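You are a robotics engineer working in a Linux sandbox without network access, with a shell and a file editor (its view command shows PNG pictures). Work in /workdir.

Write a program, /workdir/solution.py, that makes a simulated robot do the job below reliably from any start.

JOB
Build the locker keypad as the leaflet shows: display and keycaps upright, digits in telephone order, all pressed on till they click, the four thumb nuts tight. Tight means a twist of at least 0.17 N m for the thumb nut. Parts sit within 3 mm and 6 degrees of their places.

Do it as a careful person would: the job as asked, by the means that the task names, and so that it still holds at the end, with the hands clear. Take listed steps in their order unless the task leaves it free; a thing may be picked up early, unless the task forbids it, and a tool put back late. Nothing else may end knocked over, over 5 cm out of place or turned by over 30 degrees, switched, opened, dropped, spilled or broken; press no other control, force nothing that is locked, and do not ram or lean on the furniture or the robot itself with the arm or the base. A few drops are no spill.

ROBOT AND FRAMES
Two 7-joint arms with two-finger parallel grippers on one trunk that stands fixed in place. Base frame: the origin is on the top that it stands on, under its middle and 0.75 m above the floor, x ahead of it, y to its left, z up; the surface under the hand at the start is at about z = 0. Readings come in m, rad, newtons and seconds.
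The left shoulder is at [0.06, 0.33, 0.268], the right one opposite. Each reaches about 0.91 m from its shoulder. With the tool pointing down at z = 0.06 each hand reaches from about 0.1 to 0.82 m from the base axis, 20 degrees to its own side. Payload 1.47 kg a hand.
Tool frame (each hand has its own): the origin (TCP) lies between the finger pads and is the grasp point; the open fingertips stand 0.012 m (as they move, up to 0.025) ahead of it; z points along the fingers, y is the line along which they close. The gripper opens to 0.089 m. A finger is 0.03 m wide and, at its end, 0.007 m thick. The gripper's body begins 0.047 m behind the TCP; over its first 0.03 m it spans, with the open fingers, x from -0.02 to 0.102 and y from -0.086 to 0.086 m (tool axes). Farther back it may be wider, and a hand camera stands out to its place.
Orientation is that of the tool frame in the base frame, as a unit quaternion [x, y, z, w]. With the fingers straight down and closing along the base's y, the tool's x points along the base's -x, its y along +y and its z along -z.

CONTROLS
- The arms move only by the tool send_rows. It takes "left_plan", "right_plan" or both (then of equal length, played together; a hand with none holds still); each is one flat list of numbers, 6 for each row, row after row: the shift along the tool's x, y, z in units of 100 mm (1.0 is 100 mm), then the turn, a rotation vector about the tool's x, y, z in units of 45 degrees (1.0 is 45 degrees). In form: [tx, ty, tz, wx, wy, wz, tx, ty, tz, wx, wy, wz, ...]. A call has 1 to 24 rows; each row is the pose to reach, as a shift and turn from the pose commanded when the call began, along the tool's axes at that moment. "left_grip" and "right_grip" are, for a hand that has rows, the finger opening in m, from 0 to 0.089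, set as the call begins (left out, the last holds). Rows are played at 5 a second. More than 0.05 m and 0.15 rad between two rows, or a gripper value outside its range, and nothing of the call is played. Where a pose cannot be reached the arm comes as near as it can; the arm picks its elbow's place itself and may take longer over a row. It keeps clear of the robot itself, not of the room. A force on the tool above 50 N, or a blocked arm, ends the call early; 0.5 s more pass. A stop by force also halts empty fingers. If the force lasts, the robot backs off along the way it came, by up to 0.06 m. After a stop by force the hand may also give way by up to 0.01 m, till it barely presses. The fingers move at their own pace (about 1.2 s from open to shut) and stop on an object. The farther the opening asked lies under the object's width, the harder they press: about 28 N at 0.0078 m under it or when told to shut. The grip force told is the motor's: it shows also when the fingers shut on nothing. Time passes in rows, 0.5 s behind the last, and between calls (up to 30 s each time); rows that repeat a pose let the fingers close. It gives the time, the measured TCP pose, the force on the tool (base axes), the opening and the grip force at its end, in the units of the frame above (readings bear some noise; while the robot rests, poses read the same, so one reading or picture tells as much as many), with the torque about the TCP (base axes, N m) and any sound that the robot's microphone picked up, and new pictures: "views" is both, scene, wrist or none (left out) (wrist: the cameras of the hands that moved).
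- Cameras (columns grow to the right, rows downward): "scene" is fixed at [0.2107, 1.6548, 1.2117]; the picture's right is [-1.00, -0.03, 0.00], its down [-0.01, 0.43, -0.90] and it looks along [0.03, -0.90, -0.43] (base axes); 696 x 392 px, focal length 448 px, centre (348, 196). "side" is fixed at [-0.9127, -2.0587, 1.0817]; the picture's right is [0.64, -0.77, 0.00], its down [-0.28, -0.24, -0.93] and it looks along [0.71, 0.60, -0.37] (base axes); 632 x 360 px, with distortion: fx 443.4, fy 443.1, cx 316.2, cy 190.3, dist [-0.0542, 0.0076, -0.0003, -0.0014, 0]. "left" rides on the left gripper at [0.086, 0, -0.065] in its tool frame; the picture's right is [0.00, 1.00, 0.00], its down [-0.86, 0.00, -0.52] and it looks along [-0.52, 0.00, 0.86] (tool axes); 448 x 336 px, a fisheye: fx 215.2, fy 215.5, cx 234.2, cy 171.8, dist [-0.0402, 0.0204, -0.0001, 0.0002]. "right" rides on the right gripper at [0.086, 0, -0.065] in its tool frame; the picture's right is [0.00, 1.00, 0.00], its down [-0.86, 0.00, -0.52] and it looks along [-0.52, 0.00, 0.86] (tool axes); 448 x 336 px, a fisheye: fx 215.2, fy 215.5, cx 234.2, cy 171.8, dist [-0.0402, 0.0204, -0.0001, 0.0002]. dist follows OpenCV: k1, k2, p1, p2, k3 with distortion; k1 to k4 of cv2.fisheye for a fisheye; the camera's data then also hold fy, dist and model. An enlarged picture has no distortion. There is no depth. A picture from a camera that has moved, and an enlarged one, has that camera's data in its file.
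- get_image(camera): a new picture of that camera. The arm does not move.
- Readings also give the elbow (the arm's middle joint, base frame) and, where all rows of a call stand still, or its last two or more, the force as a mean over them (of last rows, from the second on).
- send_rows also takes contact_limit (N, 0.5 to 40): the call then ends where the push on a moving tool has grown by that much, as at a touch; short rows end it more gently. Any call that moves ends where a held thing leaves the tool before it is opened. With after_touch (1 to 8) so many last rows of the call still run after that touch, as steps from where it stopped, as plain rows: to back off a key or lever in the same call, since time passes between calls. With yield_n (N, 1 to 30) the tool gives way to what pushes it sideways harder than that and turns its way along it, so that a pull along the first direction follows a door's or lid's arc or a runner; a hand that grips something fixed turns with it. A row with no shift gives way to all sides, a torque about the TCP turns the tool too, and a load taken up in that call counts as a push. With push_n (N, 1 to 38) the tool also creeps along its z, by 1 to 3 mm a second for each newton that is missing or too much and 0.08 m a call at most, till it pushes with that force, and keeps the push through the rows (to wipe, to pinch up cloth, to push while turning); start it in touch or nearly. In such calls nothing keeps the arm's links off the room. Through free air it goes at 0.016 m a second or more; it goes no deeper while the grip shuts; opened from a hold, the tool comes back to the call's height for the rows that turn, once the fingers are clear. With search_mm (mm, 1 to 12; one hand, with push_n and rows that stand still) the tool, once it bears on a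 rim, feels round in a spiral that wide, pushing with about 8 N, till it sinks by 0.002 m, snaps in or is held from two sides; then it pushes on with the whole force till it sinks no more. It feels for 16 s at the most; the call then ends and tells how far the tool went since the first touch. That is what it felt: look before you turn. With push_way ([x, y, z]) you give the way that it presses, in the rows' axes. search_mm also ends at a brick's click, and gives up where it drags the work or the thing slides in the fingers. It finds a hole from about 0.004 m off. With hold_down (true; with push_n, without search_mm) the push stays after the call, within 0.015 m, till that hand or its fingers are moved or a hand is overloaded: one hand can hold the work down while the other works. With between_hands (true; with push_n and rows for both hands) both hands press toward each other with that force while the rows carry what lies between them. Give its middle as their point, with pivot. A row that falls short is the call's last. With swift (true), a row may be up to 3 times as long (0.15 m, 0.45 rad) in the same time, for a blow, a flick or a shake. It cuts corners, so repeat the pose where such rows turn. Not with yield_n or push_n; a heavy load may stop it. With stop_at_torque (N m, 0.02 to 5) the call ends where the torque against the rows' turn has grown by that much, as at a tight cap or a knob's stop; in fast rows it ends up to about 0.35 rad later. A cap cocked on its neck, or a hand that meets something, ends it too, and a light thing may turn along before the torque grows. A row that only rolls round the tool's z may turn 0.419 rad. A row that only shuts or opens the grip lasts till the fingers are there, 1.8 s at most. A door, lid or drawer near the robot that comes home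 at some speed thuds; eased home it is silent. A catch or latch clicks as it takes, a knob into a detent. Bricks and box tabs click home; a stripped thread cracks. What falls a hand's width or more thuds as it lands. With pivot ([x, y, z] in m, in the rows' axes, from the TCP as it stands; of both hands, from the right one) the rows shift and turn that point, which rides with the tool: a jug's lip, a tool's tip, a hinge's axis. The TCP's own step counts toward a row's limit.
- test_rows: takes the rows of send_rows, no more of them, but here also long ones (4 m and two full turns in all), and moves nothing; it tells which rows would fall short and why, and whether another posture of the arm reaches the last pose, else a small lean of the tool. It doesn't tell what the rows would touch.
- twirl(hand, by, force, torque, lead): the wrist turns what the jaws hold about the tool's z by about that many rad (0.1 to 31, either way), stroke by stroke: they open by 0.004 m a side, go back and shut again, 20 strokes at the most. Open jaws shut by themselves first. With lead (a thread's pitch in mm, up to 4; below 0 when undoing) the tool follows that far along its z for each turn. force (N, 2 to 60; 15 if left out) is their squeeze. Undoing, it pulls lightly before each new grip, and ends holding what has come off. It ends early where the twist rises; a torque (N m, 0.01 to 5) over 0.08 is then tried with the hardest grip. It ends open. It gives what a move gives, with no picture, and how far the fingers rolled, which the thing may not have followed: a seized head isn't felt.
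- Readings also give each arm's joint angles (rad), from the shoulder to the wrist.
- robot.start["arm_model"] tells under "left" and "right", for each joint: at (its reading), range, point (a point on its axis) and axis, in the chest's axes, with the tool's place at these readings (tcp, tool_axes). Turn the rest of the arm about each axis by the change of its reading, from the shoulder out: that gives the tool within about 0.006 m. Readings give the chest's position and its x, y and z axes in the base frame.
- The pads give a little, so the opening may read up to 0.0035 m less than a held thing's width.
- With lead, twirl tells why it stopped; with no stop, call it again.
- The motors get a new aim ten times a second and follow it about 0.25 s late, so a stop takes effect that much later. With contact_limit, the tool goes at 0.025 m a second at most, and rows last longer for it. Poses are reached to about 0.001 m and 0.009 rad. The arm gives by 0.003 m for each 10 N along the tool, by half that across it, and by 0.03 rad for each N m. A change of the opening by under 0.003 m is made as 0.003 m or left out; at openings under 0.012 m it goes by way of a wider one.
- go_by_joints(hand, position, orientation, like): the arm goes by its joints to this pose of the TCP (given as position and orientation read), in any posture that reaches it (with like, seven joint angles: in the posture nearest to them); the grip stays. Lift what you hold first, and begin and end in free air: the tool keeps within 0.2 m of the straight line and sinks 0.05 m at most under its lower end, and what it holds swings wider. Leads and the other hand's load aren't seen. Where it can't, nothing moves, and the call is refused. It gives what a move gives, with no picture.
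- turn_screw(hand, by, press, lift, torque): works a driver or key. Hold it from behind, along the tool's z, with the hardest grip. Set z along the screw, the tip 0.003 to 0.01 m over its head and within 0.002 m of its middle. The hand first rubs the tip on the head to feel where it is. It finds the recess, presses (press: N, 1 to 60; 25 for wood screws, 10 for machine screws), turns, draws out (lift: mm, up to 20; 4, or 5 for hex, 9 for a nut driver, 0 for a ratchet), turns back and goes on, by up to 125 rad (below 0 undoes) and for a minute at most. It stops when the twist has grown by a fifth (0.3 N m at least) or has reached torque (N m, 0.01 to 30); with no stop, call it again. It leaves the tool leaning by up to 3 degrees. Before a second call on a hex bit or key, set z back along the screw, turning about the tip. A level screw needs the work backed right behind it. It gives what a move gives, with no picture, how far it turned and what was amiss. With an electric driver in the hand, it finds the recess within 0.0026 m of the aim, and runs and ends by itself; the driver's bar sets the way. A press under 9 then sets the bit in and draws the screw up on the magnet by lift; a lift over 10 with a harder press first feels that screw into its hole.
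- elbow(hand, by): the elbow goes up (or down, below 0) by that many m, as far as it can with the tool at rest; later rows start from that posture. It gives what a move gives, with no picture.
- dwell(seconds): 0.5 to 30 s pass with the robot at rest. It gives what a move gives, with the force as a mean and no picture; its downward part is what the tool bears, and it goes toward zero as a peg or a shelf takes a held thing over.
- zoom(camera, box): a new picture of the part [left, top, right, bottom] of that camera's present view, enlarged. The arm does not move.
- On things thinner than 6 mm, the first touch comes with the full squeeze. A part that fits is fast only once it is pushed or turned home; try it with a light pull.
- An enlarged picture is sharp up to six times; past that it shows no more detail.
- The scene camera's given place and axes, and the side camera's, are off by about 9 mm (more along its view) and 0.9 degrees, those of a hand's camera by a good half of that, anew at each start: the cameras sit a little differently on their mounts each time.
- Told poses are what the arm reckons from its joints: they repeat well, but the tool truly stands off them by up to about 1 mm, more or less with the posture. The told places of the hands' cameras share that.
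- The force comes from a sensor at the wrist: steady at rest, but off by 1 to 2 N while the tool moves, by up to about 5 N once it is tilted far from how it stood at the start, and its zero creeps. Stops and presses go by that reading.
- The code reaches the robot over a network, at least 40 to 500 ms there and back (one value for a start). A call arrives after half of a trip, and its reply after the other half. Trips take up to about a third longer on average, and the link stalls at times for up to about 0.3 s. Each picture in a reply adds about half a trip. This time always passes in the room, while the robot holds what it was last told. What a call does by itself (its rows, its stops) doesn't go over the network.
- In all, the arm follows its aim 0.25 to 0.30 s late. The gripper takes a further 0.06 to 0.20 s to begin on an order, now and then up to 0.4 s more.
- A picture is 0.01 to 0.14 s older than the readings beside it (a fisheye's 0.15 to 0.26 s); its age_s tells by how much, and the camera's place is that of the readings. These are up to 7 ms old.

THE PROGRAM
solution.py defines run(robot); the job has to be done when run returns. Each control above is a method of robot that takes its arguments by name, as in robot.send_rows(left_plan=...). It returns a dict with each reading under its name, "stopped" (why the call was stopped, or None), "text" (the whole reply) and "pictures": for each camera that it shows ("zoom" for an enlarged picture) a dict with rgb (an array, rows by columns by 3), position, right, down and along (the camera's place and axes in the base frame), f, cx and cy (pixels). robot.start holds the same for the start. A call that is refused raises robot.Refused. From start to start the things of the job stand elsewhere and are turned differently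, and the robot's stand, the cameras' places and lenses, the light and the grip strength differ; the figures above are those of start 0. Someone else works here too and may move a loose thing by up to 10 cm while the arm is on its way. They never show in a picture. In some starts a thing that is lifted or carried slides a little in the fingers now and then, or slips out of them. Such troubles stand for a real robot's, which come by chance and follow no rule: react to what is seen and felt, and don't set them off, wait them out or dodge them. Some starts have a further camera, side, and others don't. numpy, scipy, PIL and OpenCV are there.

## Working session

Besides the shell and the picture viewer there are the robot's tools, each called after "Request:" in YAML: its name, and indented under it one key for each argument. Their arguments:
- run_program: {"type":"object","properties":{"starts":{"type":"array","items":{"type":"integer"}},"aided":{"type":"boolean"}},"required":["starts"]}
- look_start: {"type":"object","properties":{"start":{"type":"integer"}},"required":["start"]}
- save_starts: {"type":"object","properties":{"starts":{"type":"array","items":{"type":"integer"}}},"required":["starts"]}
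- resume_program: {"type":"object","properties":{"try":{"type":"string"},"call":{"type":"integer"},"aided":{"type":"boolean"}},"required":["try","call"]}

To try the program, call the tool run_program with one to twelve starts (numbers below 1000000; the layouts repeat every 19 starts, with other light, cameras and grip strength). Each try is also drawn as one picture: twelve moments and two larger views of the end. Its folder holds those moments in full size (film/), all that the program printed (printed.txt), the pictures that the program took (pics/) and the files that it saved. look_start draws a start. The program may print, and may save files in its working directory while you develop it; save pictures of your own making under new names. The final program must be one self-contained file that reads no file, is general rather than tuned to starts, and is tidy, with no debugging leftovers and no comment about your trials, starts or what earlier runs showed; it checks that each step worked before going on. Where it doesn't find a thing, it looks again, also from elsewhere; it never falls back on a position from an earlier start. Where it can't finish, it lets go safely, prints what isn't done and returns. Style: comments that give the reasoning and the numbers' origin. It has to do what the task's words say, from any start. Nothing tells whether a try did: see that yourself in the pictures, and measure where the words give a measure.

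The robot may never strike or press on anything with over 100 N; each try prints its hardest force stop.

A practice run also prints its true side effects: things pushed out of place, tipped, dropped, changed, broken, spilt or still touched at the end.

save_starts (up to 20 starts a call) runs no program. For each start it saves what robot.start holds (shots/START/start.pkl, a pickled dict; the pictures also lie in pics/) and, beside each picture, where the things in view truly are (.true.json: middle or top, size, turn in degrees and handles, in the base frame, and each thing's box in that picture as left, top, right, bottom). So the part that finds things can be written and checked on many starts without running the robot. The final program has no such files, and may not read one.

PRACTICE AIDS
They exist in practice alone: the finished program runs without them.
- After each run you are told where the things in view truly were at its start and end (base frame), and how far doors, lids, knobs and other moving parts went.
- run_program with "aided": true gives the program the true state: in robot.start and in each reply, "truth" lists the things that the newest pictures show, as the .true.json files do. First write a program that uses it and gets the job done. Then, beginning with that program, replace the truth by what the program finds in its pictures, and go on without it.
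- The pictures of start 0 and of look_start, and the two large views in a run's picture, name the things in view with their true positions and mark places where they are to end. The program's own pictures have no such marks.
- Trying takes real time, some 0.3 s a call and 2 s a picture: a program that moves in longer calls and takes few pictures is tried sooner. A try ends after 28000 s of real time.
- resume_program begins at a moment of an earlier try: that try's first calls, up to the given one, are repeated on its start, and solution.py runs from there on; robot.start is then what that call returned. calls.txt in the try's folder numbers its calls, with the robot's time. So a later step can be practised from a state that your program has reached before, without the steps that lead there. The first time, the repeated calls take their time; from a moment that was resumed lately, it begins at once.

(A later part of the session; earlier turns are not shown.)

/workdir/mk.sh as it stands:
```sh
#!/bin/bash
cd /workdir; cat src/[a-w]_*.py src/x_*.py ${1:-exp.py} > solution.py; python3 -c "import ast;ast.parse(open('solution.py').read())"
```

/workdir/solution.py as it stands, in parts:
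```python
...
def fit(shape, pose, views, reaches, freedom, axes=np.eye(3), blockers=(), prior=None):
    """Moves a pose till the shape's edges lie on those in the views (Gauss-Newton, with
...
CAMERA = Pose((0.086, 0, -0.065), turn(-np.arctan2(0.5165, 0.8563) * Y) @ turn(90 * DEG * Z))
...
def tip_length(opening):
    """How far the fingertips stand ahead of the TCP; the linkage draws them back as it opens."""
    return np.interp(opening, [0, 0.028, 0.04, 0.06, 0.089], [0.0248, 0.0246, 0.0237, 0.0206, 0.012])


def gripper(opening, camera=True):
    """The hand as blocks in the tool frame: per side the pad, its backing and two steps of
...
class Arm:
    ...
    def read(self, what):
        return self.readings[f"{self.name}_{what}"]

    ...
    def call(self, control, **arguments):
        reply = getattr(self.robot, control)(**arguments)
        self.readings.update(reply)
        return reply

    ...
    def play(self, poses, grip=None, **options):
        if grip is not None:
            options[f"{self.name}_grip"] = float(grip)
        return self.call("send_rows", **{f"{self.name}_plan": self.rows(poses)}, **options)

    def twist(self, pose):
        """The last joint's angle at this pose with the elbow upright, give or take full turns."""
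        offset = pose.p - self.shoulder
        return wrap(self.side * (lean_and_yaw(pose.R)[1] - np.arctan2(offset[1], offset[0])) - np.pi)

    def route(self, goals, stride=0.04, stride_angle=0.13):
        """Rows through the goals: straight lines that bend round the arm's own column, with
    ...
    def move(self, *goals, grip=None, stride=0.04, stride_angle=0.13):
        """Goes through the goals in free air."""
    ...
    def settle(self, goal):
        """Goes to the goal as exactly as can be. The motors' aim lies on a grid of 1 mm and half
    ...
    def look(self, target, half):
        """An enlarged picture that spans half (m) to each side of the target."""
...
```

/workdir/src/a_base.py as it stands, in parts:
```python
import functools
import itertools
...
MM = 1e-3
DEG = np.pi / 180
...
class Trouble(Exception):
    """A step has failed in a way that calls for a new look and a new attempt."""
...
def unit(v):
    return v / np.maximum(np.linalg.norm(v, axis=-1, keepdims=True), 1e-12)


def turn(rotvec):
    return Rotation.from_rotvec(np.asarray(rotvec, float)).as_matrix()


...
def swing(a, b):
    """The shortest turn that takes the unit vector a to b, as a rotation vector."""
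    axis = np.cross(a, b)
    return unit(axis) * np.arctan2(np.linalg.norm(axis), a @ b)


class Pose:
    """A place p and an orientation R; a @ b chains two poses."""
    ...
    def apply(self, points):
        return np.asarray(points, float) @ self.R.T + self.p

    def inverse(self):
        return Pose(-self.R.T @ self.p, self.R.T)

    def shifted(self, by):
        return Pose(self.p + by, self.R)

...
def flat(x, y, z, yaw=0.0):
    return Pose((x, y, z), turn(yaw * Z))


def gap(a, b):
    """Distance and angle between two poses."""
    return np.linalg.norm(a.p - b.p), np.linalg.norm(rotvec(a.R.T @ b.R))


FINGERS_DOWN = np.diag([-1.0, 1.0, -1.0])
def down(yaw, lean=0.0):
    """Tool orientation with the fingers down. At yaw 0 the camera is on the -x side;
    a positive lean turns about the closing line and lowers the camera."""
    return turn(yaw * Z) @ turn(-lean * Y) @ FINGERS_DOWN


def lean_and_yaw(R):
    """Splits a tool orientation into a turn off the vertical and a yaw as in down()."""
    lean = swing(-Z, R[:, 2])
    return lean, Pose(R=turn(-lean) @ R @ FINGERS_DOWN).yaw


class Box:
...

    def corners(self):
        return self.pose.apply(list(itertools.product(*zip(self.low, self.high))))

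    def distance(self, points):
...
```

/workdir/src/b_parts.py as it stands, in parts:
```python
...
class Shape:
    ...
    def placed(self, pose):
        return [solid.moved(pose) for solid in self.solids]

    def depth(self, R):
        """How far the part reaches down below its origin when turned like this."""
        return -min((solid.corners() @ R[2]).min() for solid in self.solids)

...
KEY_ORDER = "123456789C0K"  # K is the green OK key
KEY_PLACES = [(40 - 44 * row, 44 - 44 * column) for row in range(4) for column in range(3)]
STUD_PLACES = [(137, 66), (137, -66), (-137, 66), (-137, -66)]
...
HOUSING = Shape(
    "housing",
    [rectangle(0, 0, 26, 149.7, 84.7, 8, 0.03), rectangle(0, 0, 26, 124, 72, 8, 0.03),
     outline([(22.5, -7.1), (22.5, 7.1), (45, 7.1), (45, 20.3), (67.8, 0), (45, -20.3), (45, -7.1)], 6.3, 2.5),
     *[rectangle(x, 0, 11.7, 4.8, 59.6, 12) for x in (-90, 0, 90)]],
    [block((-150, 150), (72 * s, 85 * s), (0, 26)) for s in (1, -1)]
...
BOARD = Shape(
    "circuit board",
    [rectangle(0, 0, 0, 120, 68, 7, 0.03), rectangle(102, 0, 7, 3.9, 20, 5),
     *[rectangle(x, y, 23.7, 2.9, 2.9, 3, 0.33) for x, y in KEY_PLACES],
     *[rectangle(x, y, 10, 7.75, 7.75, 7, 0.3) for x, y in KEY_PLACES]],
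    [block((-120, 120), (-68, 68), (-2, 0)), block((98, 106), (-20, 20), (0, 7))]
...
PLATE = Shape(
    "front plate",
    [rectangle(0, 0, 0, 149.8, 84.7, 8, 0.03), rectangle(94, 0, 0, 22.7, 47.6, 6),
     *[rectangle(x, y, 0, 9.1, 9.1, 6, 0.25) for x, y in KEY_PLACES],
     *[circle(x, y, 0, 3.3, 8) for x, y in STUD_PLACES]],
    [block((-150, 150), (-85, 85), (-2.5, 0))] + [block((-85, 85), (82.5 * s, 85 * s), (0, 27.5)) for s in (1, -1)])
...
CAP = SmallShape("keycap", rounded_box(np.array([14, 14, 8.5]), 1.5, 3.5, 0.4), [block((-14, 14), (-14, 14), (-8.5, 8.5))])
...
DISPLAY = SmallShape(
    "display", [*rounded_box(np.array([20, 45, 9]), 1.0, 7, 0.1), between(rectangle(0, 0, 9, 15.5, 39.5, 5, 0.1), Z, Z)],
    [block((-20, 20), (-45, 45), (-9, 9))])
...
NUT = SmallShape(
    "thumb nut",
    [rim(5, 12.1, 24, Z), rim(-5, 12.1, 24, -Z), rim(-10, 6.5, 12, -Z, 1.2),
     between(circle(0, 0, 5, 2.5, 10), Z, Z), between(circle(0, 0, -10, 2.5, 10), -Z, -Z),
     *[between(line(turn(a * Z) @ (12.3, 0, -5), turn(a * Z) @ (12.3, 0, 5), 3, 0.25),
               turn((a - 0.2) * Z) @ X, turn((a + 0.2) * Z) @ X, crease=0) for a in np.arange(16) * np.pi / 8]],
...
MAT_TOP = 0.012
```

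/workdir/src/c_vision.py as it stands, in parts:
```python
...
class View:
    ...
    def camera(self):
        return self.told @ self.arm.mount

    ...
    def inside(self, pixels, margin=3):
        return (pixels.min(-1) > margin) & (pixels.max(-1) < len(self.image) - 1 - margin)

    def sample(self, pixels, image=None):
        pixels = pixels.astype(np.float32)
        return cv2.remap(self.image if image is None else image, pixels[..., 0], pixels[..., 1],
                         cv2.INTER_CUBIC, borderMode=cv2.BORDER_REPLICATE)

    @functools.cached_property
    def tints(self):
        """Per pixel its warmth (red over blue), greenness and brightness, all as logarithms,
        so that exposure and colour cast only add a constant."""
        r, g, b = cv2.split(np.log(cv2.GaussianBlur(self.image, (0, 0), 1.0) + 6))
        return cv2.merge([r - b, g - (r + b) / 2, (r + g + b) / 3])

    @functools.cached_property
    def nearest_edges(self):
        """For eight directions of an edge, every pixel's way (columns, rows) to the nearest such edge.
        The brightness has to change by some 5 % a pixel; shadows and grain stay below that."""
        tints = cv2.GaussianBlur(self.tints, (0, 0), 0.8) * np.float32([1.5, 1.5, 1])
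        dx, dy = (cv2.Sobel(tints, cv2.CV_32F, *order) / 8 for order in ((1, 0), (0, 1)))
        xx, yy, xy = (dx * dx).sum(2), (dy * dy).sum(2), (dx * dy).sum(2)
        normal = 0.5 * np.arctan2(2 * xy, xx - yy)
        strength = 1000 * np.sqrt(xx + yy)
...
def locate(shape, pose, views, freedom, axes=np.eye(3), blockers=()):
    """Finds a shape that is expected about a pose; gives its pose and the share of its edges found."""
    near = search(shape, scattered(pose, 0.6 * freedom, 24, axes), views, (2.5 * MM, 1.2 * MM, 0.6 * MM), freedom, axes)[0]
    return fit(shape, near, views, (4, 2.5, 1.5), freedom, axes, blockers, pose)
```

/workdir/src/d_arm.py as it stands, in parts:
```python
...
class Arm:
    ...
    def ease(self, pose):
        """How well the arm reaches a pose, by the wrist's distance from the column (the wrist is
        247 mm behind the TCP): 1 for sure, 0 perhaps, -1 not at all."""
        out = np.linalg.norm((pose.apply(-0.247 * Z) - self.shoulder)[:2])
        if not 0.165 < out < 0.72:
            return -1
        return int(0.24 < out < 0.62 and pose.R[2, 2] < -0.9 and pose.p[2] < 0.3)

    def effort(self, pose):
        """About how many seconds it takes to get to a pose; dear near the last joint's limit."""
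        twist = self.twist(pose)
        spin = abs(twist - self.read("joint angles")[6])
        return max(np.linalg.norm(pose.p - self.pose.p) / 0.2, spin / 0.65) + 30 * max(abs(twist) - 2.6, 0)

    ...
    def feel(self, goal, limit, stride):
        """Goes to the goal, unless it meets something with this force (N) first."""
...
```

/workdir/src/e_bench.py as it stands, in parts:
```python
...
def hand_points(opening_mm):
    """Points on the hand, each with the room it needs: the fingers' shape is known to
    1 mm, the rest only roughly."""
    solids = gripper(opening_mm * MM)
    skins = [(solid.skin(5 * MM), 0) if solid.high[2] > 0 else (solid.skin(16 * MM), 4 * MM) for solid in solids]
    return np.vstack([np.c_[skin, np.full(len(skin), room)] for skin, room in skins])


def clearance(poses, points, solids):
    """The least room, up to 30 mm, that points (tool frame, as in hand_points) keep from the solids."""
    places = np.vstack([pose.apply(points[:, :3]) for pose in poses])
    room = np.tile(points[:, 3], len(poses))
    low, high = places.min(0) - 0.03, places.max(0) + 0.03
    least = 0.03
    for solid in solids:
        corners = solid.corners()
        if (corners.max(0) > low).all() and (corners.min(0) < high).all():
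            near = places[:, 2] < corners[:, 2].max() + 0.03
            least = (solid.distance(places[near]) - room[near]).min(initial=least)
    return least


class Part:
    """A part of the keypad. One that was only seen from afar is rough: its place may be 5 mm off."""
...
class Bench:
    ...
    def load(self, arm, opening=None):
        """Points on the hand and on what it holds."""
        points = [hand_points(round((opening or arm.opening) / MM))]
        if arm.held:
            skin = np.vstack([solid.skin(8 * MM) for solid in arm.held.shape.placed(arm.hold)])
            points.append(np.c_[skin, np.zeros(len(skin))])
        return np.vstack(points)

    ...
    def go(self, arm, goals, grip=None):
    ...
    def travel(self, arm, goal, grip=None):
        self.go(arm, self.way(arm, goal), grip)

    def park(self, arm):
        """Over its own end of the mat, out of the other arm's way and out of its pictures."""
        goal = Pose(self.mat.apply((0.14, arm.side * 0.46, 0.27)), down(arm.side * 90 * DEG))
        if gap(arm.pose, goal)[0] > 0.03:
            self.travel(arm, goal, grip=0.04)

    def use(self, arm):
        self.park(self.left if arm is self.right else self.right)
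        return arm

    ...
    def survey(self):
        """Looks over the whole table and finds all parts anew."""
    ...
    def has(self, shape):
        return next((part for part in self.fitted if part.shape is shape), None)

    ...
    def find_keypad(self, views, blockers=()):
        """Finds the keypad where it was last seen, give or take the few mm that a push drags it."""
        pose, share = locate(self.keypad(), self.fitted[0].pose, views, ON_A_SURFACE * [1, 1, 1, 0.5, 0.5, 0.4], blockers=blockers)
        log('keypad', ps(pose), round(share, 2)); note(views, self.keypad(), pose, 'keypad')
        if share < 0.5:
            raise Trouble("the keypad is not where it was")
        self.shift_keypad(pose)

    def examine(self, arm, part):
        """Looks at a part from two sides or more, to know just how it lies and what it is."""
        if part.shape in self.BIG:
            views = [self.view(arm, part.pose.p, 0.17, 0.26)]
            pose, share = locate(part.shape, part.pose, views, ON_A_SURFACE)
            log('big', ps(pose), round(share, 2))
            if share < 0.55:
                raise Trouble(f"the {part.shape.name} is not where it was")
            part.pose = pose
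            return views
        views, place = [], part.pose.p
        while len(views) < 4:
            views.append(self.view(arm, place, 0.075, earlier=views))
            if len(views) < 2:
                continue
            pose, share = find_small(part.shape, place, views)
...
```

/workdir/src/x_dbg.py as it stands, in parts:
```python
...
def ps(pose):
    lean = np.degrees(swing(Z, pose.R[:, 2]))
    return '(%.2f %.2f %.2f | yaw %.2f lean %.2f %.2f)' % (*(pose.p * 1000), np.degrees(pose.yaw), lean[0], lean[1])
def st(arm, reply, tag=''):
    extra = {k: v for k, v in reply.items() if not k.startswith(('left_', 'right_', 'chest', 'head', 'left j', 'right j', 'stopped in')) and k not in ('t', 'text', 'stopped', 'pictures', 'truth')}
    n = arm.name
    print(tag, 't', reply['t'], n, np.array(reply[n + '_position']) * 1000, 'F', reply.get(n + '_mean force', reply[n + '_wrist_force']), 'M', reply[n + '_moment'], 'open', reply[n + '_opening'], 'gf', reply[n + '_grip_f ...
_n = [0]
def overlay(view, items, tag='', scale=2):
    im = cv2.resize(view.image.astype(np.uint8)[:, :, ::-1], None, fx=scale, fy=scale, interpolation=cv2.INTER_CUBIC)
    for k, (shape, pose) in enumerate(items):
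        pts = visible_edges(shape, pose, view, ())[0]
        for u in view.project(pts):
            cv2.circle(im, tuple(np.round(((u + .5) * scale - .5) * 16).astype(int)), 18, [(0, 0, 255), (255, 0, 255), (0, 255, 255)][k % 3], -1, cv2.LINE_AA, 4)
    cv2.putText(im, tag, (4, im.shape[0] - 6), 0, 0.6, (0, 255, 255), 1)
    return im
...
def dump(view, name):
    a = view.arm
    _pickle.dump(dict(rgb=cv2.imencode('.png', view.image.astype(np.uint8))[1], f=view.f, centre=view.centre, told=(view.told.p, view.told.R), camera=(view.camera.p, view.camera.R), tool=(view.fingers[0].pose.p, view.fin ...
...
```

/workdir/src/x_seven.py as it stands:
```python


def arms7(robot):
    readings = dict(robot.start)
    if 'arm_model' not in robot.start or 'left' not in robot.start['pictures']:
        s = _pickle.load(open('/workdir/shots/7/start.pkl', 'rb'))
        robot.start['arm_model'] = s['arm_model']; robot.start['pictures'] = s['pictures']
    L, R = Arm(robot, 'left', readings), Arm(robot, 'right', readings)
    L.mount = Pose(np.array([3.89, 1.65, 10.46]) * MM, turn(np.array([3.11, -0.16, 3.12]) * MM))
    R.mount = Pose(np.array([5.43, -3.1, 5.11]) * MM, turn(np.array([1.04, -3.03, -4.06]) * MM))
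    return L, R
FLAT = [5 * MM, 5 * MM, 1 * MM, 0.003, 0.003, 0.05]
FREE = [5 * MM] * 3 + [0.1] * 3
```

```bash
cd /workdir && python3 - <<'E'
s=open('src/a_base.py').read()
s=s.replace('''    def corners(self):
        return self.pose.apply(list(itertools.product(*zip(self.low, self.high))))
''','''    @functools.cached_property
    def corners(self):
        return self.pose.apply(list(itertools.product(*zip(self.low, self.high))))

    @functools.cached_property
    def bounds(self):
        return self.corners.min(0), self.corners.max(0)
''')
open('src/a_base.py','w').write(s)
s=open('src/b_parts.py').read()
s=s.replace('solid.corners() @','solid.corners @')
open('src/b_parts.py','w').write(s)
s=open('src/e_bench.py').read()
s=s.replace('''        corners = solid.corners()
        if (corners.max(0) > low).all() and (corners.min(0) < high).all():
            near = places[:, 2] < corners[:, 2].max() + 0.03
''','''        if (solid.bounds[1] > low).all() and (solid.bounds[0] < high).all():
            near = places[:, 2] < solid.bounds[1][2] + 0.03
''')
open('src/e_bench.py','w').write(s)
E
cat > src/f_handling.py <<'E'


# ---------------------------------------------------------------- picking up and setting down

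Grip = collections.namedtuple("Grip", "centres width depth yaws release")

# Per part: the points that it may be gripped round, its width there, how far the fingertips go
# past that point, the tool's yaws, and the opening that lets it go once it is fitted (all in mm).
# The board is taken by its middle switch and the plate by a flange.
GRIPS = {BOARD: Grip([(-4, 0, 2)], 16, 0, range(0, 360, 90), 27),
         PLATE: Grip([(0, 83.75, 3), (0, -83.75, 3)], 2.5, 0, (0, 180), 16),
         DISPLAY: Grip([(0, 0, 0)], 40, -1, (90, 270), 44),
         CAP: Grip([(0, 0, 0)], 28, 0.5, range(0, 360, 90), 34),
         NUT: Grip([(0, 0, 0)], 24.4, 4, range(0, 360, 20), 34)}

# The tilts (degrees) from which a part that is let go settles upright, on its side or upside
# down, with a good margin to its tipping angles, and the price of the regrips that follow.
RESTS = {CAP: [(0, 30, 0), (90, 15, 10), (180, 30, 20)],
         NUT: [(0, 20, 0), (90, 12, 10), (180, 25, 20)],
         DISPLAY: [(0, 25, 0)]}


def grip_pose(shape, centre, yaw, pitch, offset, deeper):
    """The tool's pose in the part's frame, pitched about the closing line, with the part an
    offset along the pads and deeper between them than usual (degrees and mm)."""
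    grip, R = GRIPS[shape], down(yaw * DEG, pitch * DEG)
    return Pose(MM * np.array(centre) - R @ (offset * MM, 0, tip_length(grip.width * MM) - (grip.depth + deeper) * MM), R)


def square_in_hand(shape, hold):
    """Whether a part that is held like this can be pushed straight onto its seat."""
    if shape not in RESTS:
        return True
    usual = grip_pose(shape, (0, 0, 0), 0, 0, 0, 0).inverse()
    return (-hold.R[2, 2] > np.cos((8 if shape is NUT else 13) * DEG)
            and abs(hold.p[0]) < 7.5 * MM and hold.p[2] - usual.p[2] < 4.5 * MM)


def ways_down(shape, hold):
    """How a held part can be left on a flat top: (price, the hand's lean, the part's height when
    it is let go, the drop from there), the best first."""
    corners = np.vstack([np.c_[solid.corners, np.full(8, 1.5 * MM if solid.high[2] > 0 else 6 * MM)]
                         for solid in gripper(GRIPS[shape].width * MM)])
    ways = []
    for lean in np.arange(-75, 46, 5):
        R = down(0, lean * DEG)
        lying = R @ hold.R
        height = shape.depth(lying)
        drop = max(0, (corners[:, 3] - (corners[:, :3] - hold.p) @ R[2]).max() - height)
        for rest, allowed, price in RESTS[shape]:
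            off = abs(Pose(R=lying).tilt / DEG - rest)
            if off <= allowed and drop < 5 * MM:
                ways.append((price + 3 * (off / allowed) ** 2 + abs(lean) / 40 + drop / (2 * MM), lean * DEG, height + drop, drop))
    return sorted(ways)


@functools.cache
def price_of_hold(shape, pitch, offset, deeper):
    """The trouble that a grip leaves: none if the part can go straight to its seat."""
    grip = GRIPS[shape]
    hold = grip_pose(shape, grip.centres[0], grip.yaws[0], pitch, offset, deeper).inverse()
    unsure = abs(offset) / 6 + max(-deeper, 0) / 3
    direct = unsure + abs(pitch) / 10 if square_in_hand(shape, hold) else np.inf
    ways = ways_down(shape, hold) if shape in RESTS else []
    return direct, 7 + unsure / 2 + (ways[0][0] if ways else np.inf)


class Handling(Bench):
    """Gets a loose part into a hand so that it can be fitted, by way of regrips if it lies awkwardly."""

    def seat(self, arm, part, hold):
        """Where the part belongs (the top of the board is 14 mm above the housing's underside)."""
        housing, board = self.fitted[0], self.has(BOARD)
        if part.shape is BOARD:
            return housing.pose @ Pose((0, 0, 14 * MM))
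        if part.shape is PLATE:
            return housing.pose @ Pose((0, 0, 28.5 * MM))
        if part.shape is DISPLAY:
            return board.pose @ Pose((94 * MM, 0, 9 * MM))
        if part.shape is CAP:
            return board.pose @ Pose(np.r_[KEY_PLACES[KEY_ORDER.index(part.label)], 25.8] * MM)
        place = housing.pose.apply(np.r_[part.label, 38.5] * MM)
        return flat(*place, part.swing[1] + Pose(R=FINGERS_DOWN @ hold.R).yaw)

    def can_fit(self, arm, part, hold):
        if part.label is None or not square_in_hand(part.shape, hold):
            return False
        tool = self.seat(arm, part, hold) @ hold.inverse()
        room = clearance([tool, tool.shifted(0.03 * Z)], hand_points(GRIPS[part.shape].release), self.solids(part))
        return room > 0.3 * MM and arm.ease(tool) >= 0 and abs(arm.twist(tool)) < 3.0

    def grips(self, arm, part):
        """All ways to take the part, the best first: (price, the tool's pose, the hold, whether it fits so).
        A part that leans may also be taken with the closing line nearer to level; the pads then square it."""
        shape, options = part.shape, []
        small = shape in RESTS
        for centre, yaw in itertools.product(GRIPS[shape].centres, GRIPS[shape].yaws):
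            axis = part.pose.R @ down(yaw * DEG)[:, 1]
            for level in (0, 0.5, 1) if abs(axis[2]) > 0.1 else (1,):
                squaring = swing(axis, unit(axis * [1, 1, 1 - level]))
                squared = Pose(part.pose.p, turn(squaring) @ part.pose.R)
                for pitch in range(-180, 180, 10) if small else (0,):
                    tool = squared @ grip_pose(shape, centre, yaw, pitch, 0, 0)
                    if np.linalg.norm(squaring) > 28 * DEG or abs(axis[2]) > 0.7 or tool.R[2, 2] > -0.3 or arm.ease(tool) < 0:
                        continue
                    price = np.linalg.norm(squaring) / (8 * DEG) + 2 * (1 + tool.R[2, 2]) + arm.effort(tool) / 5
                    for offset, deeper in itertools.product((0, 3, -3, 6, -6, 11, -11), (0, 3, -3, -5.5)) if small else [(0, 0)]:
                        options += [(price + more, direct, squared, (centre, yaw, pitch, offset, deeper))
                                    for more, direct in zip(price_of_hold(shape, pitch, offset, deeper), (True, False))
                                    if more < np.inf]
        for price, direct, squared, grip in sorted(options, key=lambda option: option[0]):
            tool = grip_pose(shape, *grip)
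            yield price, squared @ tool, tool.inverse(), direct

    def choose_grip(self, arm, part):
        """The best grip that has room round it and a free way to it: (the way, tool pose, hold, opening)."""
        width = round(GRIPS[part.shape].width)
        others = [solid for solid in self.solids(part) if solid.distance(part.pose.p) < 0.35]
        found = []
        for price, tool, hold, direct in self.grips(arm, part):
            if len(found) >= 12 and price > found[3][0] or found and price > found[0][0] + 30:
                break
            for opening in (width + 16, width + 9):
                points = hand_points(opening)
                room = clearance([tool], points, others)
                if room > MM:
                    room = min(room, clearance([tool @ Pose(-k * 0.012 * Z) for k in range(5)], points, others + part.solids()))
                if room > MM and (not direct or self.can_fit(arm, part, hold)):
                    found = sorted([*found, (price + max(3.5 - room / MM, 0) + (opening < width + 16) / 2, tool, hold, opening * MM)],
                                   key=lambda option: option[0])
        tried = []
        for price, tool, hold, opening in found:
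            if len(tried) < 6 and all(gap(tool, other)[1] > 0.1 for other in tried):
                tried.append(tool)
                goals = self.way(arm, tool @ Pose(-0.05 * Z), [tool])
                if goals:
                    log('grip', round(price, 1), ps(tool), 'lean', round(np.degrees(np.arccos(-tool.R[2, 2]))), 'hold', hs(hold), opening)
                    return goals, tool, hold, opening
        raise Trouble(f"the {part.shape.name} cannot be gripped where it lies")

    def pick(self, arm, part, views):
        goals, tool, hold, opening = self.choose_grip(arm, part)
        self.go(arm, goals, opening)
        # A last look from right above, as someone may have moved the part meanwhile.
        small = part.shape in RESTS
        view = arm.look(part.pose.p, 0.06 if small else 0.12)
        pose, share = locate(part.outline, part.pose, views + [view], ANYHOW * 0.5 if small else ON_A_SURFACE)
        still_there = fit(part.outline, pose, [view], (4, 2), ANYHOW * 0.1)[1]
        log('last look', ps(pose), round(share, 2), round(still_there, 2)); note([view], part.outline, pose, 'last')
        if still_there < 0.45:
            raise Trouble(f"the {part.shape.name} is not where it was")
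        tool, part.pose = pose @ part.pose.inverse() @ tool, pose
        arm.move(tool @ Pose(-0.022 * Z))
        arm.feel(tool, 4, 4 * MM)
        if gap(arm.pose, tool)[0] > 3 * MM:
            raise Trouble(f"a finger met something on its way to the {part.shape.name}")
        arm.grip(0)
        # The pads centre the part along the closing line and leave it where it is otherwise.
        off = (arm.pose.inverse() @ tool).p * [1, 0, 1]
        arm.held, arm.hold, arm.origin = part, hold.shifted(off), arm.pose
        self.loose.remove(part)
        log('gripped', arm.opening, off * 1000)
        self.check_grip(arm)
        arm.move(arm.pose.shifted(0.01 * Z), arm.pose.shifted(0.055 * Z), stride=0.012)
        self.see_hold(arm)

    def check_grip(self, arm):
        width = GRIPS[arm.held.shape].width * MM
        if not max(width - 3.5 * MM, 1.5 * MM) < arm.opening < width + 5 * MM:
            raise Trouble(f"the {arm.held.shape.name} is not rightly in the fingers")

    def see_hold(self, arm):
        """Measures how the part sits in the fingers now; it can slide along the pads and turn between them."""
        self.check_grip(arm)
        part, expected = arm.held, arm.pose @ arm.hold
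        view = arm.look(expected.p, 0.032 if part.shape in (CAP, NUT) else 0.06 if part.shape is DISPLAY else 0.13)
        freedom = np.array([5 * MM, MM, 3 * MM, 0.02, 0.2, 0.02] if part.shape in RESTS else [3 * MM, MM, 2 * MM, 0.03, 0.04, 0.01])
        pose, share = locate(part.outline, expected, [view], freedom, arm.pose.R)
        log('hold', hs(arm.hold), '->', hs(arm.pose.inverse() @ pose), round(share, 2)); note([view], part.outline, pose, 'hold')
        if share < 0.45:
            raise Trouble(f"the {part.shape.name} is not seen in the fingers")
        arm.hold = arm.pose.inverse() @ pose

    def free_spots(self, arm):
        """Places on the mat with room all round, those best that are roomy, near and easy to reach."""
        spots = self.mat.apply([(x, y, 0.01) for x in np.arange(0.05, 0.32, 0.02) for y in np.arange(-0.41, 0.42, 0.02)])
        room = np.min([solid.distance(spots) for solid in self.solids(floors=False)], 0)
        prices = (np.linalg.norm(spots - arm.pose.p, axis=1) - 8 * np.minimum(room, 0.07)
                  + 2 * abs(np.linalg.norm((spots - arm.shoulder)[:, :2], axis=1) - 0.4))
        chosen = []
        for k in np.argsort(prices):
            if room[k] > 0.035 and all(np.linalg.norm(spots[k] - other) > 0.06 for other in chosen):
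                chosen.append(spots[k])
        return chosen[:5]

    def set_down(self, arm):
        """Leaves a small part on a free spot, as upright as the hand can turn it."""
        part, options = arm.held, []
        for (price, lean, height, drop), (rank, spot), yaw in itertools.product(
                ways_down(part.shape, arm.hold), enumerate(self.free_spots(arm)), range(0, 360, 30)):
            R = down(yaw * DEG, lean)
            tool = Pose((*spot[:2], MAT_TOP + height) - R @ arm.hold.p, R)
            if arm.ease(tool) >= 0:
                options.append((price + rank / 3 + arm.effort(tool) / 5, tool, drop))
        opening = round(GRIPS[part.shape].width) + 12
        points, solids = self.load(arm, opening * MM), self.solids(floors=False)
        free = ((tool, drop) for _, tool, drop in sorted(options, key=lambda option: option[0])
                if clearance([tool, tool @ Pose(-0.04 * Z)], points, solids) > 6 * MM)
        for tool, drop in itertools.islice(free, 10):
            goals = self.way(arm, tool.shifted(0.035 * Z), [tool])
            if goals:
                break
        else:
            raise Trouble(f"there is no room to set the {part.shape.name} down")
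        log('set down', ps(tool), 'lean', round(np.degrees(np.arccos(-tool.R[2, 2]))), 'part', ps(tool @ arm.hold), 'drop', drop * 1000)
        self.go(arm, goals)
        arm.feel(tool.shifted(5 * MM * Z), 3, 4 * MM)
        arm.feel(tool.shifted(-MM * Z * (drop == 0)), 2.5, MM)
        part.pose, part.rough, part.label = arm.pose @ arm.hold, True, None
        self.let_go(arm, opening * MM)
        self.loose.append(part)

    def let_go(self, arm, opening):
        arm.grip(opening)
        arm.held, arm.hold = None, Pose()
        away = unit(Z - arm.pose.R[:, 2])
        arm.play(arm.route([arm.pose.shifted(0.015 * away), arm.pose.shifted(0.055 * away)], 0.01))
E
cat > src/g_job.py <<'E'


# ---------------------------------------------------------------- the job

# Per part: how far above its seat it first meets something if it is off its place, how far above
# it it rests once it has slid on (mm), and the force that pushes it home (N). Cap and display
# click at about 12 and 18 N; a nut stands on the thread's start.
Fit = collections.namedtuple("Fit", "entry slid force")
FITS = {BOARD: Fit(14, 2.5, 0), DISPLAY: Fit(9, 5, 22), PLATE: Fit(15, 3, 0), NUT: Fit(11, 8, 0), CAP: Fit(7, 4, 17)}


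class Job(Handling):

    def fetch(self, part, arm):
        for _ in range(6):
            views = self.examine(arm, part)
            if part.shape is NUT:
                self.choose_stud(arm, part)
            elif part.shape in self.BIG:
                part.label = part.shape.name
            self.pick(arm, part, views)
            if self.can_fit(arm, part, arm.hold):
                return
            self.set_down(arm)
        raise Trouble(f"the {part.shape.name} could not be turned upright")

    def choose_stud(self, arm, nut):
        """Gives the nut a bare stud, and the range of yaws that the hand can swing through there."""
        taken = [part.label for part in self.fitted]
        for stud in sorted(set(STUD_PLACES) - set(taken)):
            place = self.fitted[0].pose.apply(np.r_[stud, 58] * MM)
            outward = np.arctan2(*(place - arm.shoulder)[1::-1]) + np.pi
            yaws = outward + np.arange(-160, 161, 10) * DEG
            solids = self.solids(nut)
            free = [clearance([Pose(place + up * Z, down(yaw)) for up in (0, 0.04)], hand_points(36), solids) > 1.5 * MM for yaw in yaws]
            runs = ndimage.label(free)[0]
            if runs.any() and arm.ease(Pose(place, down(0))) >= 0:
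                nut.label, nut.swing = stud, yaws[runs == np.bincount(runs)[1:].argmax() + 1][[0, -1]]
                log('stud', stud, np.degrees(nut.swing))
                return
        raise Trouble(f"the {arm.name} arm reaches no bare stud")

    def aim(self, arm):
        """Holds the part above its seat, a big one a little aside so that the housing shows,
        and measures both the seat and the part in the hand with the same camera."""
        part = arm.held
        tool = self.seat(arm, part, arm.hold) @ arm.hold.inverse()
        aside = unit(((tool @ arm.hold).p - tool.apply(CAMERA.p)) * [1, 1, 0]) * 0.05 * (part.shape in self.BIG)
        self.travel(arm, tool.shifted(aside + (0.05 if part.shape in self.BIG else 0.036) * Z))
        self.see_hold(arm)
        target = (self.seat(arm, part, arm.hold).p + self.fitted[0].pose.p + 0.03 * Z) / 2
        views = [arm.look((target + arm.pose.apply(CAMERA.p) * [1, 1, 0] + target * [0, 0, 1]) / 2, 0.16)]
        self.find_keypad(views, part.shape.placed(arm.pose @ arm.hold))

    def insert(self, arm):
        """Lowers the held part onto its seat; feels for the seat if it stops short, and pushes it home."""
        part, (entry, slid, force) = arm.held, FITS[arm.held.shape]
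        for _ in range(3):
            self.aim(arm)
            if not self.can_fit(arm, part, arm.hold):
                raise Trouble(f"the {part.shape.name} has slid in the fingers")
            seat = self.seat(arm, part, arm.hold)
            tool, snaps = seat @ arm.hold.inverse(), arm.snaps

            def height():
                log('   rel', ps(seat.inverse() @ arm.pose @ arm.hold), arm.read('wrist_force'), arm.snaps - snaps)
                return (seat.inverse() @ arm.pose @ arm.hold).p[2] / MM

            arm.move(Pose((*tool.p[:2], arm.pose.p[2]), tool.R), tool.shifted((entry + 10) * MM * Z), stride=0.015)
            arm.settle(tool.shifted((entry + 4) * MM * Z))
            height()
            arm.feel(arm.pose.shifted(-(entry + 8) * MM * Z), 5, 1.2 * MM)
            if height() > slid:
                arm.play([arm.pose] * 3, push_n=8, search_mm=3)
            if height() < slid + 2:
                way = [float(v) for v in arm.pose.R.T @ -Z]
                for harder in (0, 8) if force else ():
                    if arm.snaps == snaps or not harder:
                        arm.play([arm.pose] * 8, push_n=force + harder, push_way=way)
                if height() < slid and (arm.snaps > snaps or not force):
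                    self.check_grip(arm)
                    part.pose = Pose((*(arm.pose @ arm.hold).p[:2], seat.p[2]), seat.R)
                    return
            arm.play(arm.route([arm.pose.shifted(0.035 * Z)], 0.005))
        raise Trouble(f"the {part.shape.name} would not go home")

    def roll(self, arm, angle, grip, **options):
        """Sets the grip, waits three rows for the fingers, and rolls about the tool's z by up to 23 degrees a row."""
        count = int(np.ceil(abs(angle) / (23 * DEG)))
        poses = [arm.pose @ flat(0, 0, 0, angle * max(k, 0) / count) for k in range(-2, count + 1)]
        rows = [float(v) for k in range(-2, count + 1) for v in (0, 0, 0, 0, 0, angle * max(k, 0) / count / (45 * DEG))]
        return arm.call("send_rows", **{f"{arm.name}_plan": rows, f"{arm.name}_grip": grip}, **options)

    def tighten(self, arm, nut):
        """Runs the nut down in long strokes (some 40 rad for 5 mm of thread), then tightens it."""
        low, high = nut.swing
        arm.grip(0.034)
        arm.held, arm.hold = None, Pose()
        arm.settle(Pose((*nut.pose.p[:2], nut.pose.p[2] + 0.0195), down(high)))
        for _ in range(int(60 / (high - low)) + 1):
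            reply = self.roll(arm, high - low, 0.02, stop_at_torque=0.1)
            st(arm, reply, 'stroke')
            if reply["stopped"]:
                break
            self.roll(arm, low - high, 0.034)
        else:
            raise Trouble("a thumb nut does not run down")
        yaw = low + (lean_and_yaw(arm.pose.R)[1] - low + 0.2) % (2 * np.pi) - 0.2
        self.roll(arm, yaw - (low + high) / 2 + 1e-3, 0.034)
        reply = arm.call("twirl", hand=arm.name, by=1.5, force=30, torque=0.25, lead=0.8)
        st(arm, reply, 'twirl'); log(reply['text'][-600:])

    def install(self, shape, attempt):
        """Fits one part of this shape. A further attempt takes another part, or the other arm."""
        parts = sorted((part for part in self.loose if part.shape is shape), key=lambda part: abs(part.pose.p[0] - 0.36))
        if not parts:
            raise Trouble(f"no loose {shape.name} is to be seen")
        part = parts[attempt % len(parts)]
        on_the_left = part.pose.p[1] > (0.04 if shape is not BOARD else self.fitted[0].pose.p[1])
        arm = self.use(self.left if on_the_left != (attempt // len(parts) % 3 == 2) else self.right)
        log('=====', shape.name, arm.name, ps(part.pose))
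        self.fetch(part, arm)
        self.insert(arm)
        self.fitted.append(part)
        if shape is NUT:
            self.tighten(arm, part)
        self.let_go(arm, GRIPS[shape].release * MM)
        if shape in self.BIG:
            self.check_seat(arm, part)

    def check_seat(self, arm, part):
        """Measures how the board or the plate lies in the housing."""
        views = [self.view(arm, part.pose.p, 0.19, 0.28)]
        views.append(self.view(arm, part.pose.p, 0.19, 0.28, views))
        self.find_keypad(views)
        housing = self.fitted[0]
        if part.shape is BOARD:
            housing.pose = fit(HOUSING, housing.pose, views, (4, 2, 1.5), ON_A_SURFACE, blockers=part.solids())[0]
        part.pose, share = locate(part.shape, part.pose, views, ANYHOW * 0.4, blockers=housing.solids())
        distance, angle = gap(part.pose, self.seat(arm, part, None))
        log('seated', ps(housing.pose.inverse() @ part.pose), round(share, 2)); note(views, part.shape, part.pose, 'seated')
        if share < 0.5 or distance > 3 * MM or angle > 2 * DEG:
            self.fitted.remove(part)
            raise Trouble(f"the {part.shape.name} does not lie in its place")

    def recover(self):
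        """Brings the hands clear and empty after a mishap; all is then looked at anew."""
        self.stale = True
        for arm in self.arms:
            if arm.pose.p[2] < 0.13:
                arm.play(arm.route([arm.pose.shifted(0.05 * Z)], 0.01))
            if arm.held and arm.opening > 1.5 * MM:
                if arm.held.shape in RESTS:
                    self.set_down(arm)
                else:
                    self.travel(arm, arm.origin.shifted(0.04 * Z))
                    arm.feel(arm.origin, 4, 2 * MM)
                    self.let_go(arm, GRIPS[arm.held.shape].release * MM)
            arm.held, arm.hold = None, Pose()

    def build(self):
        for shape, count in STEPS:
            attempt = 0
            while sum(part.shape is shape for part in self.fitted) < count:
                try:
                    if self.stale:
                        self.survey()
                        log('survey', ps(self.mat), [(p.shape.name[0], (p.pose.p[:2] * 1000).round().tolist()) for p in self.loose + self.fitted[:1]])
                    self.install(shape, attempt)
                    attempt = 0
                    checkpoint(self)
                except (Trouble, self.left.robot.Refused) as trouble:
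                    print("TROUBLE", trouble)
                    attempt += 1
                    self.recover()
                    if attempt > TRIES:
                        return
        for arm in self.arms:
            self.park(arm)


STEPS = [(BOARD, 1), (DISPLAY, 1), (PLATE, 1), (NUT, 4), (CAP, 12)]
TRIES = 2
E
sed -i 's/^import functools/import collections\nimport functools/' src/a_base.py
rm src/x_seven.py
cat >> src/x_dbg.py <<'E'
import time as _time
_job = [None]; _t0 = _time.time()
def log(*a):
    j = _job[0]
    print('[%d %.0f %.0f]' % (j.left.robot.count, j.left.readings['t'], _time.time() - _t0) if j else '', *a)
def hs(h):
    return '(%.1f %.1f %.1f | p %.1f r %.1f)' % (*(h.p * 1000), np.degrees(np.arctan2(h.R[0, 2], -h.R[2, 2])), np.degrees(np.arcsin(h.R[1, 2])))
def note(views, shape, pose, tag):
    for v in views:
        _n[0] += 1
        cv2.imwrite('o%03d_%s.jpg' % (_n[0], tag), overlay(v, [(shape, pose)], '%d %s' % (_n[0], tag), 1), [cv2.IMWRITE_JPEG_QUALITY, 88])
        dump(v, 'v%03d_%s_%s.pkl' % (_n[0], v.arm.name, tag))
        _pickle.dump((shape.name, pose.p, pose.R), open('p%03d.pkl' % _n[0], 'wb'))
_SH = lambda: {s.name: s for s in (HOUSING, BOARD, PLATE, DISPLAY, CAP, NUT)}
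def checkpoint(job):
    def P(p): return dict(shape=p.shape.name, p=p.pose.p, R=p.pose.R, rough=p.rough, label=p.label)
    _pickle.dump(dict(mat=(job.mat.p, job.mat.R), mounts=[(a.mount.p, a.mount.R) for a in job.arms], loose=[P(p) for p in job.loose], fitted=[P(p) for p in job.fitted],
                      model=job.left.robot.start['arm_model'], lens=[a.lens for a in job.arms], count=job.left.robot.count), open('ck%d.pkl' % job.left.robot.count, 'wb'))
    log('CHECKPOINT', job.left.robot.count, len(job.fitted))
def restore(job, d):
    def Q(e):
        p = Part(_SH()[e['shape']], Pose(e['p'], e['R']), e['rough']); p.label = e['label']; return p
    job.mat = Pose(*d['mat']); job.loose = [Q(e) for e in d['loose']]; job.fitted = [Q(e) for e in d['fitted']]
    for a, m in zip(job.arms, d['mounts']): a.mount = Pose(*m)
    job.stale, job.calibrated = False, True
E
cat > src/x_data.py <<'E'


class Spy:
    """dev only: counts the calls"""
    def __init__(self, robot):
        self.r = robot; self.start = dict(robot.start); self.Refused = robot.Refused; self.count = 0
    def __getattr__(self, k):
        f = getattr(self.r, k)
        def g(**a):
            self.count += 1
            r = f(**a)
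            if r.get('heard') and 'snap' not in str(r['heard']): log('HEARD', r['heard'])
            if k == 'test_rows' and 'short' in r['text']: log('   test:', r['text'][:160].replace('\n', ' '))
            if k == 'elbow': log('   elbow')
            return r
        return g
E
cat > exp.py <<'E'


RESUME = None
def run(robot):
    import sys; sys.stdout = open('log.txt', 'w', buffering=1)
    robot = Spy(robot)
    d = None
    if RESUME and robot.start['t'] > 1:
        d = _pickle.load(open('/workdir/runs/' + RESUME, 'rb'))
        robot.start['arm_model'] = d['model']; robot.start['pictures'] = dict(zip(('left', 'right'), d['lens'])); robot.count = d['count']
    job = _job[0] = Job(robot)
    if d: restore(job, d)
    try: job.build()
    except Exception:
        import traceback; traceback.print_exc(file=sys.stdout)
    log('END', len(job.fitted), _time.process_time())
    print('END', len(job.fitted), job.left.readings['t'], file=sys.__stdout__)
E
sed -i 's/^STEPS = .*/STEPS = [(BOARD, 1), (DISPLAY, 1), (PLATE, 1), (NUT, 1), (CAP, 2)]/; s/^TRIES = 2/TRIES = 0/' src/g_job.py; ./mk.sh; head -20 runs/028_start19/calls.txt; wc -l solution.py
```

```text
1 5.5 s send_rows
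2 8.8 s send_rows
3 9.7 s elbow
4 13.7 s send_rows
5 13.8 s zoom
6 14.0 s zoom
7 16.3 s send_rows
8 16.4 s zoom
9 16.6 s zoom
10 19.3 s send_rows
11 19.4 s zoom
12 19.5 s zoom
13 21.8 s send_rows
14 21.9 s zoom
15 24.9 s send_rows
16 24.9 s zoom
17 27.9 s send_rows
18 28.0 s zoom
19 30.9 s send_rows
20 31.0 s zoom
1666 solution.py
```

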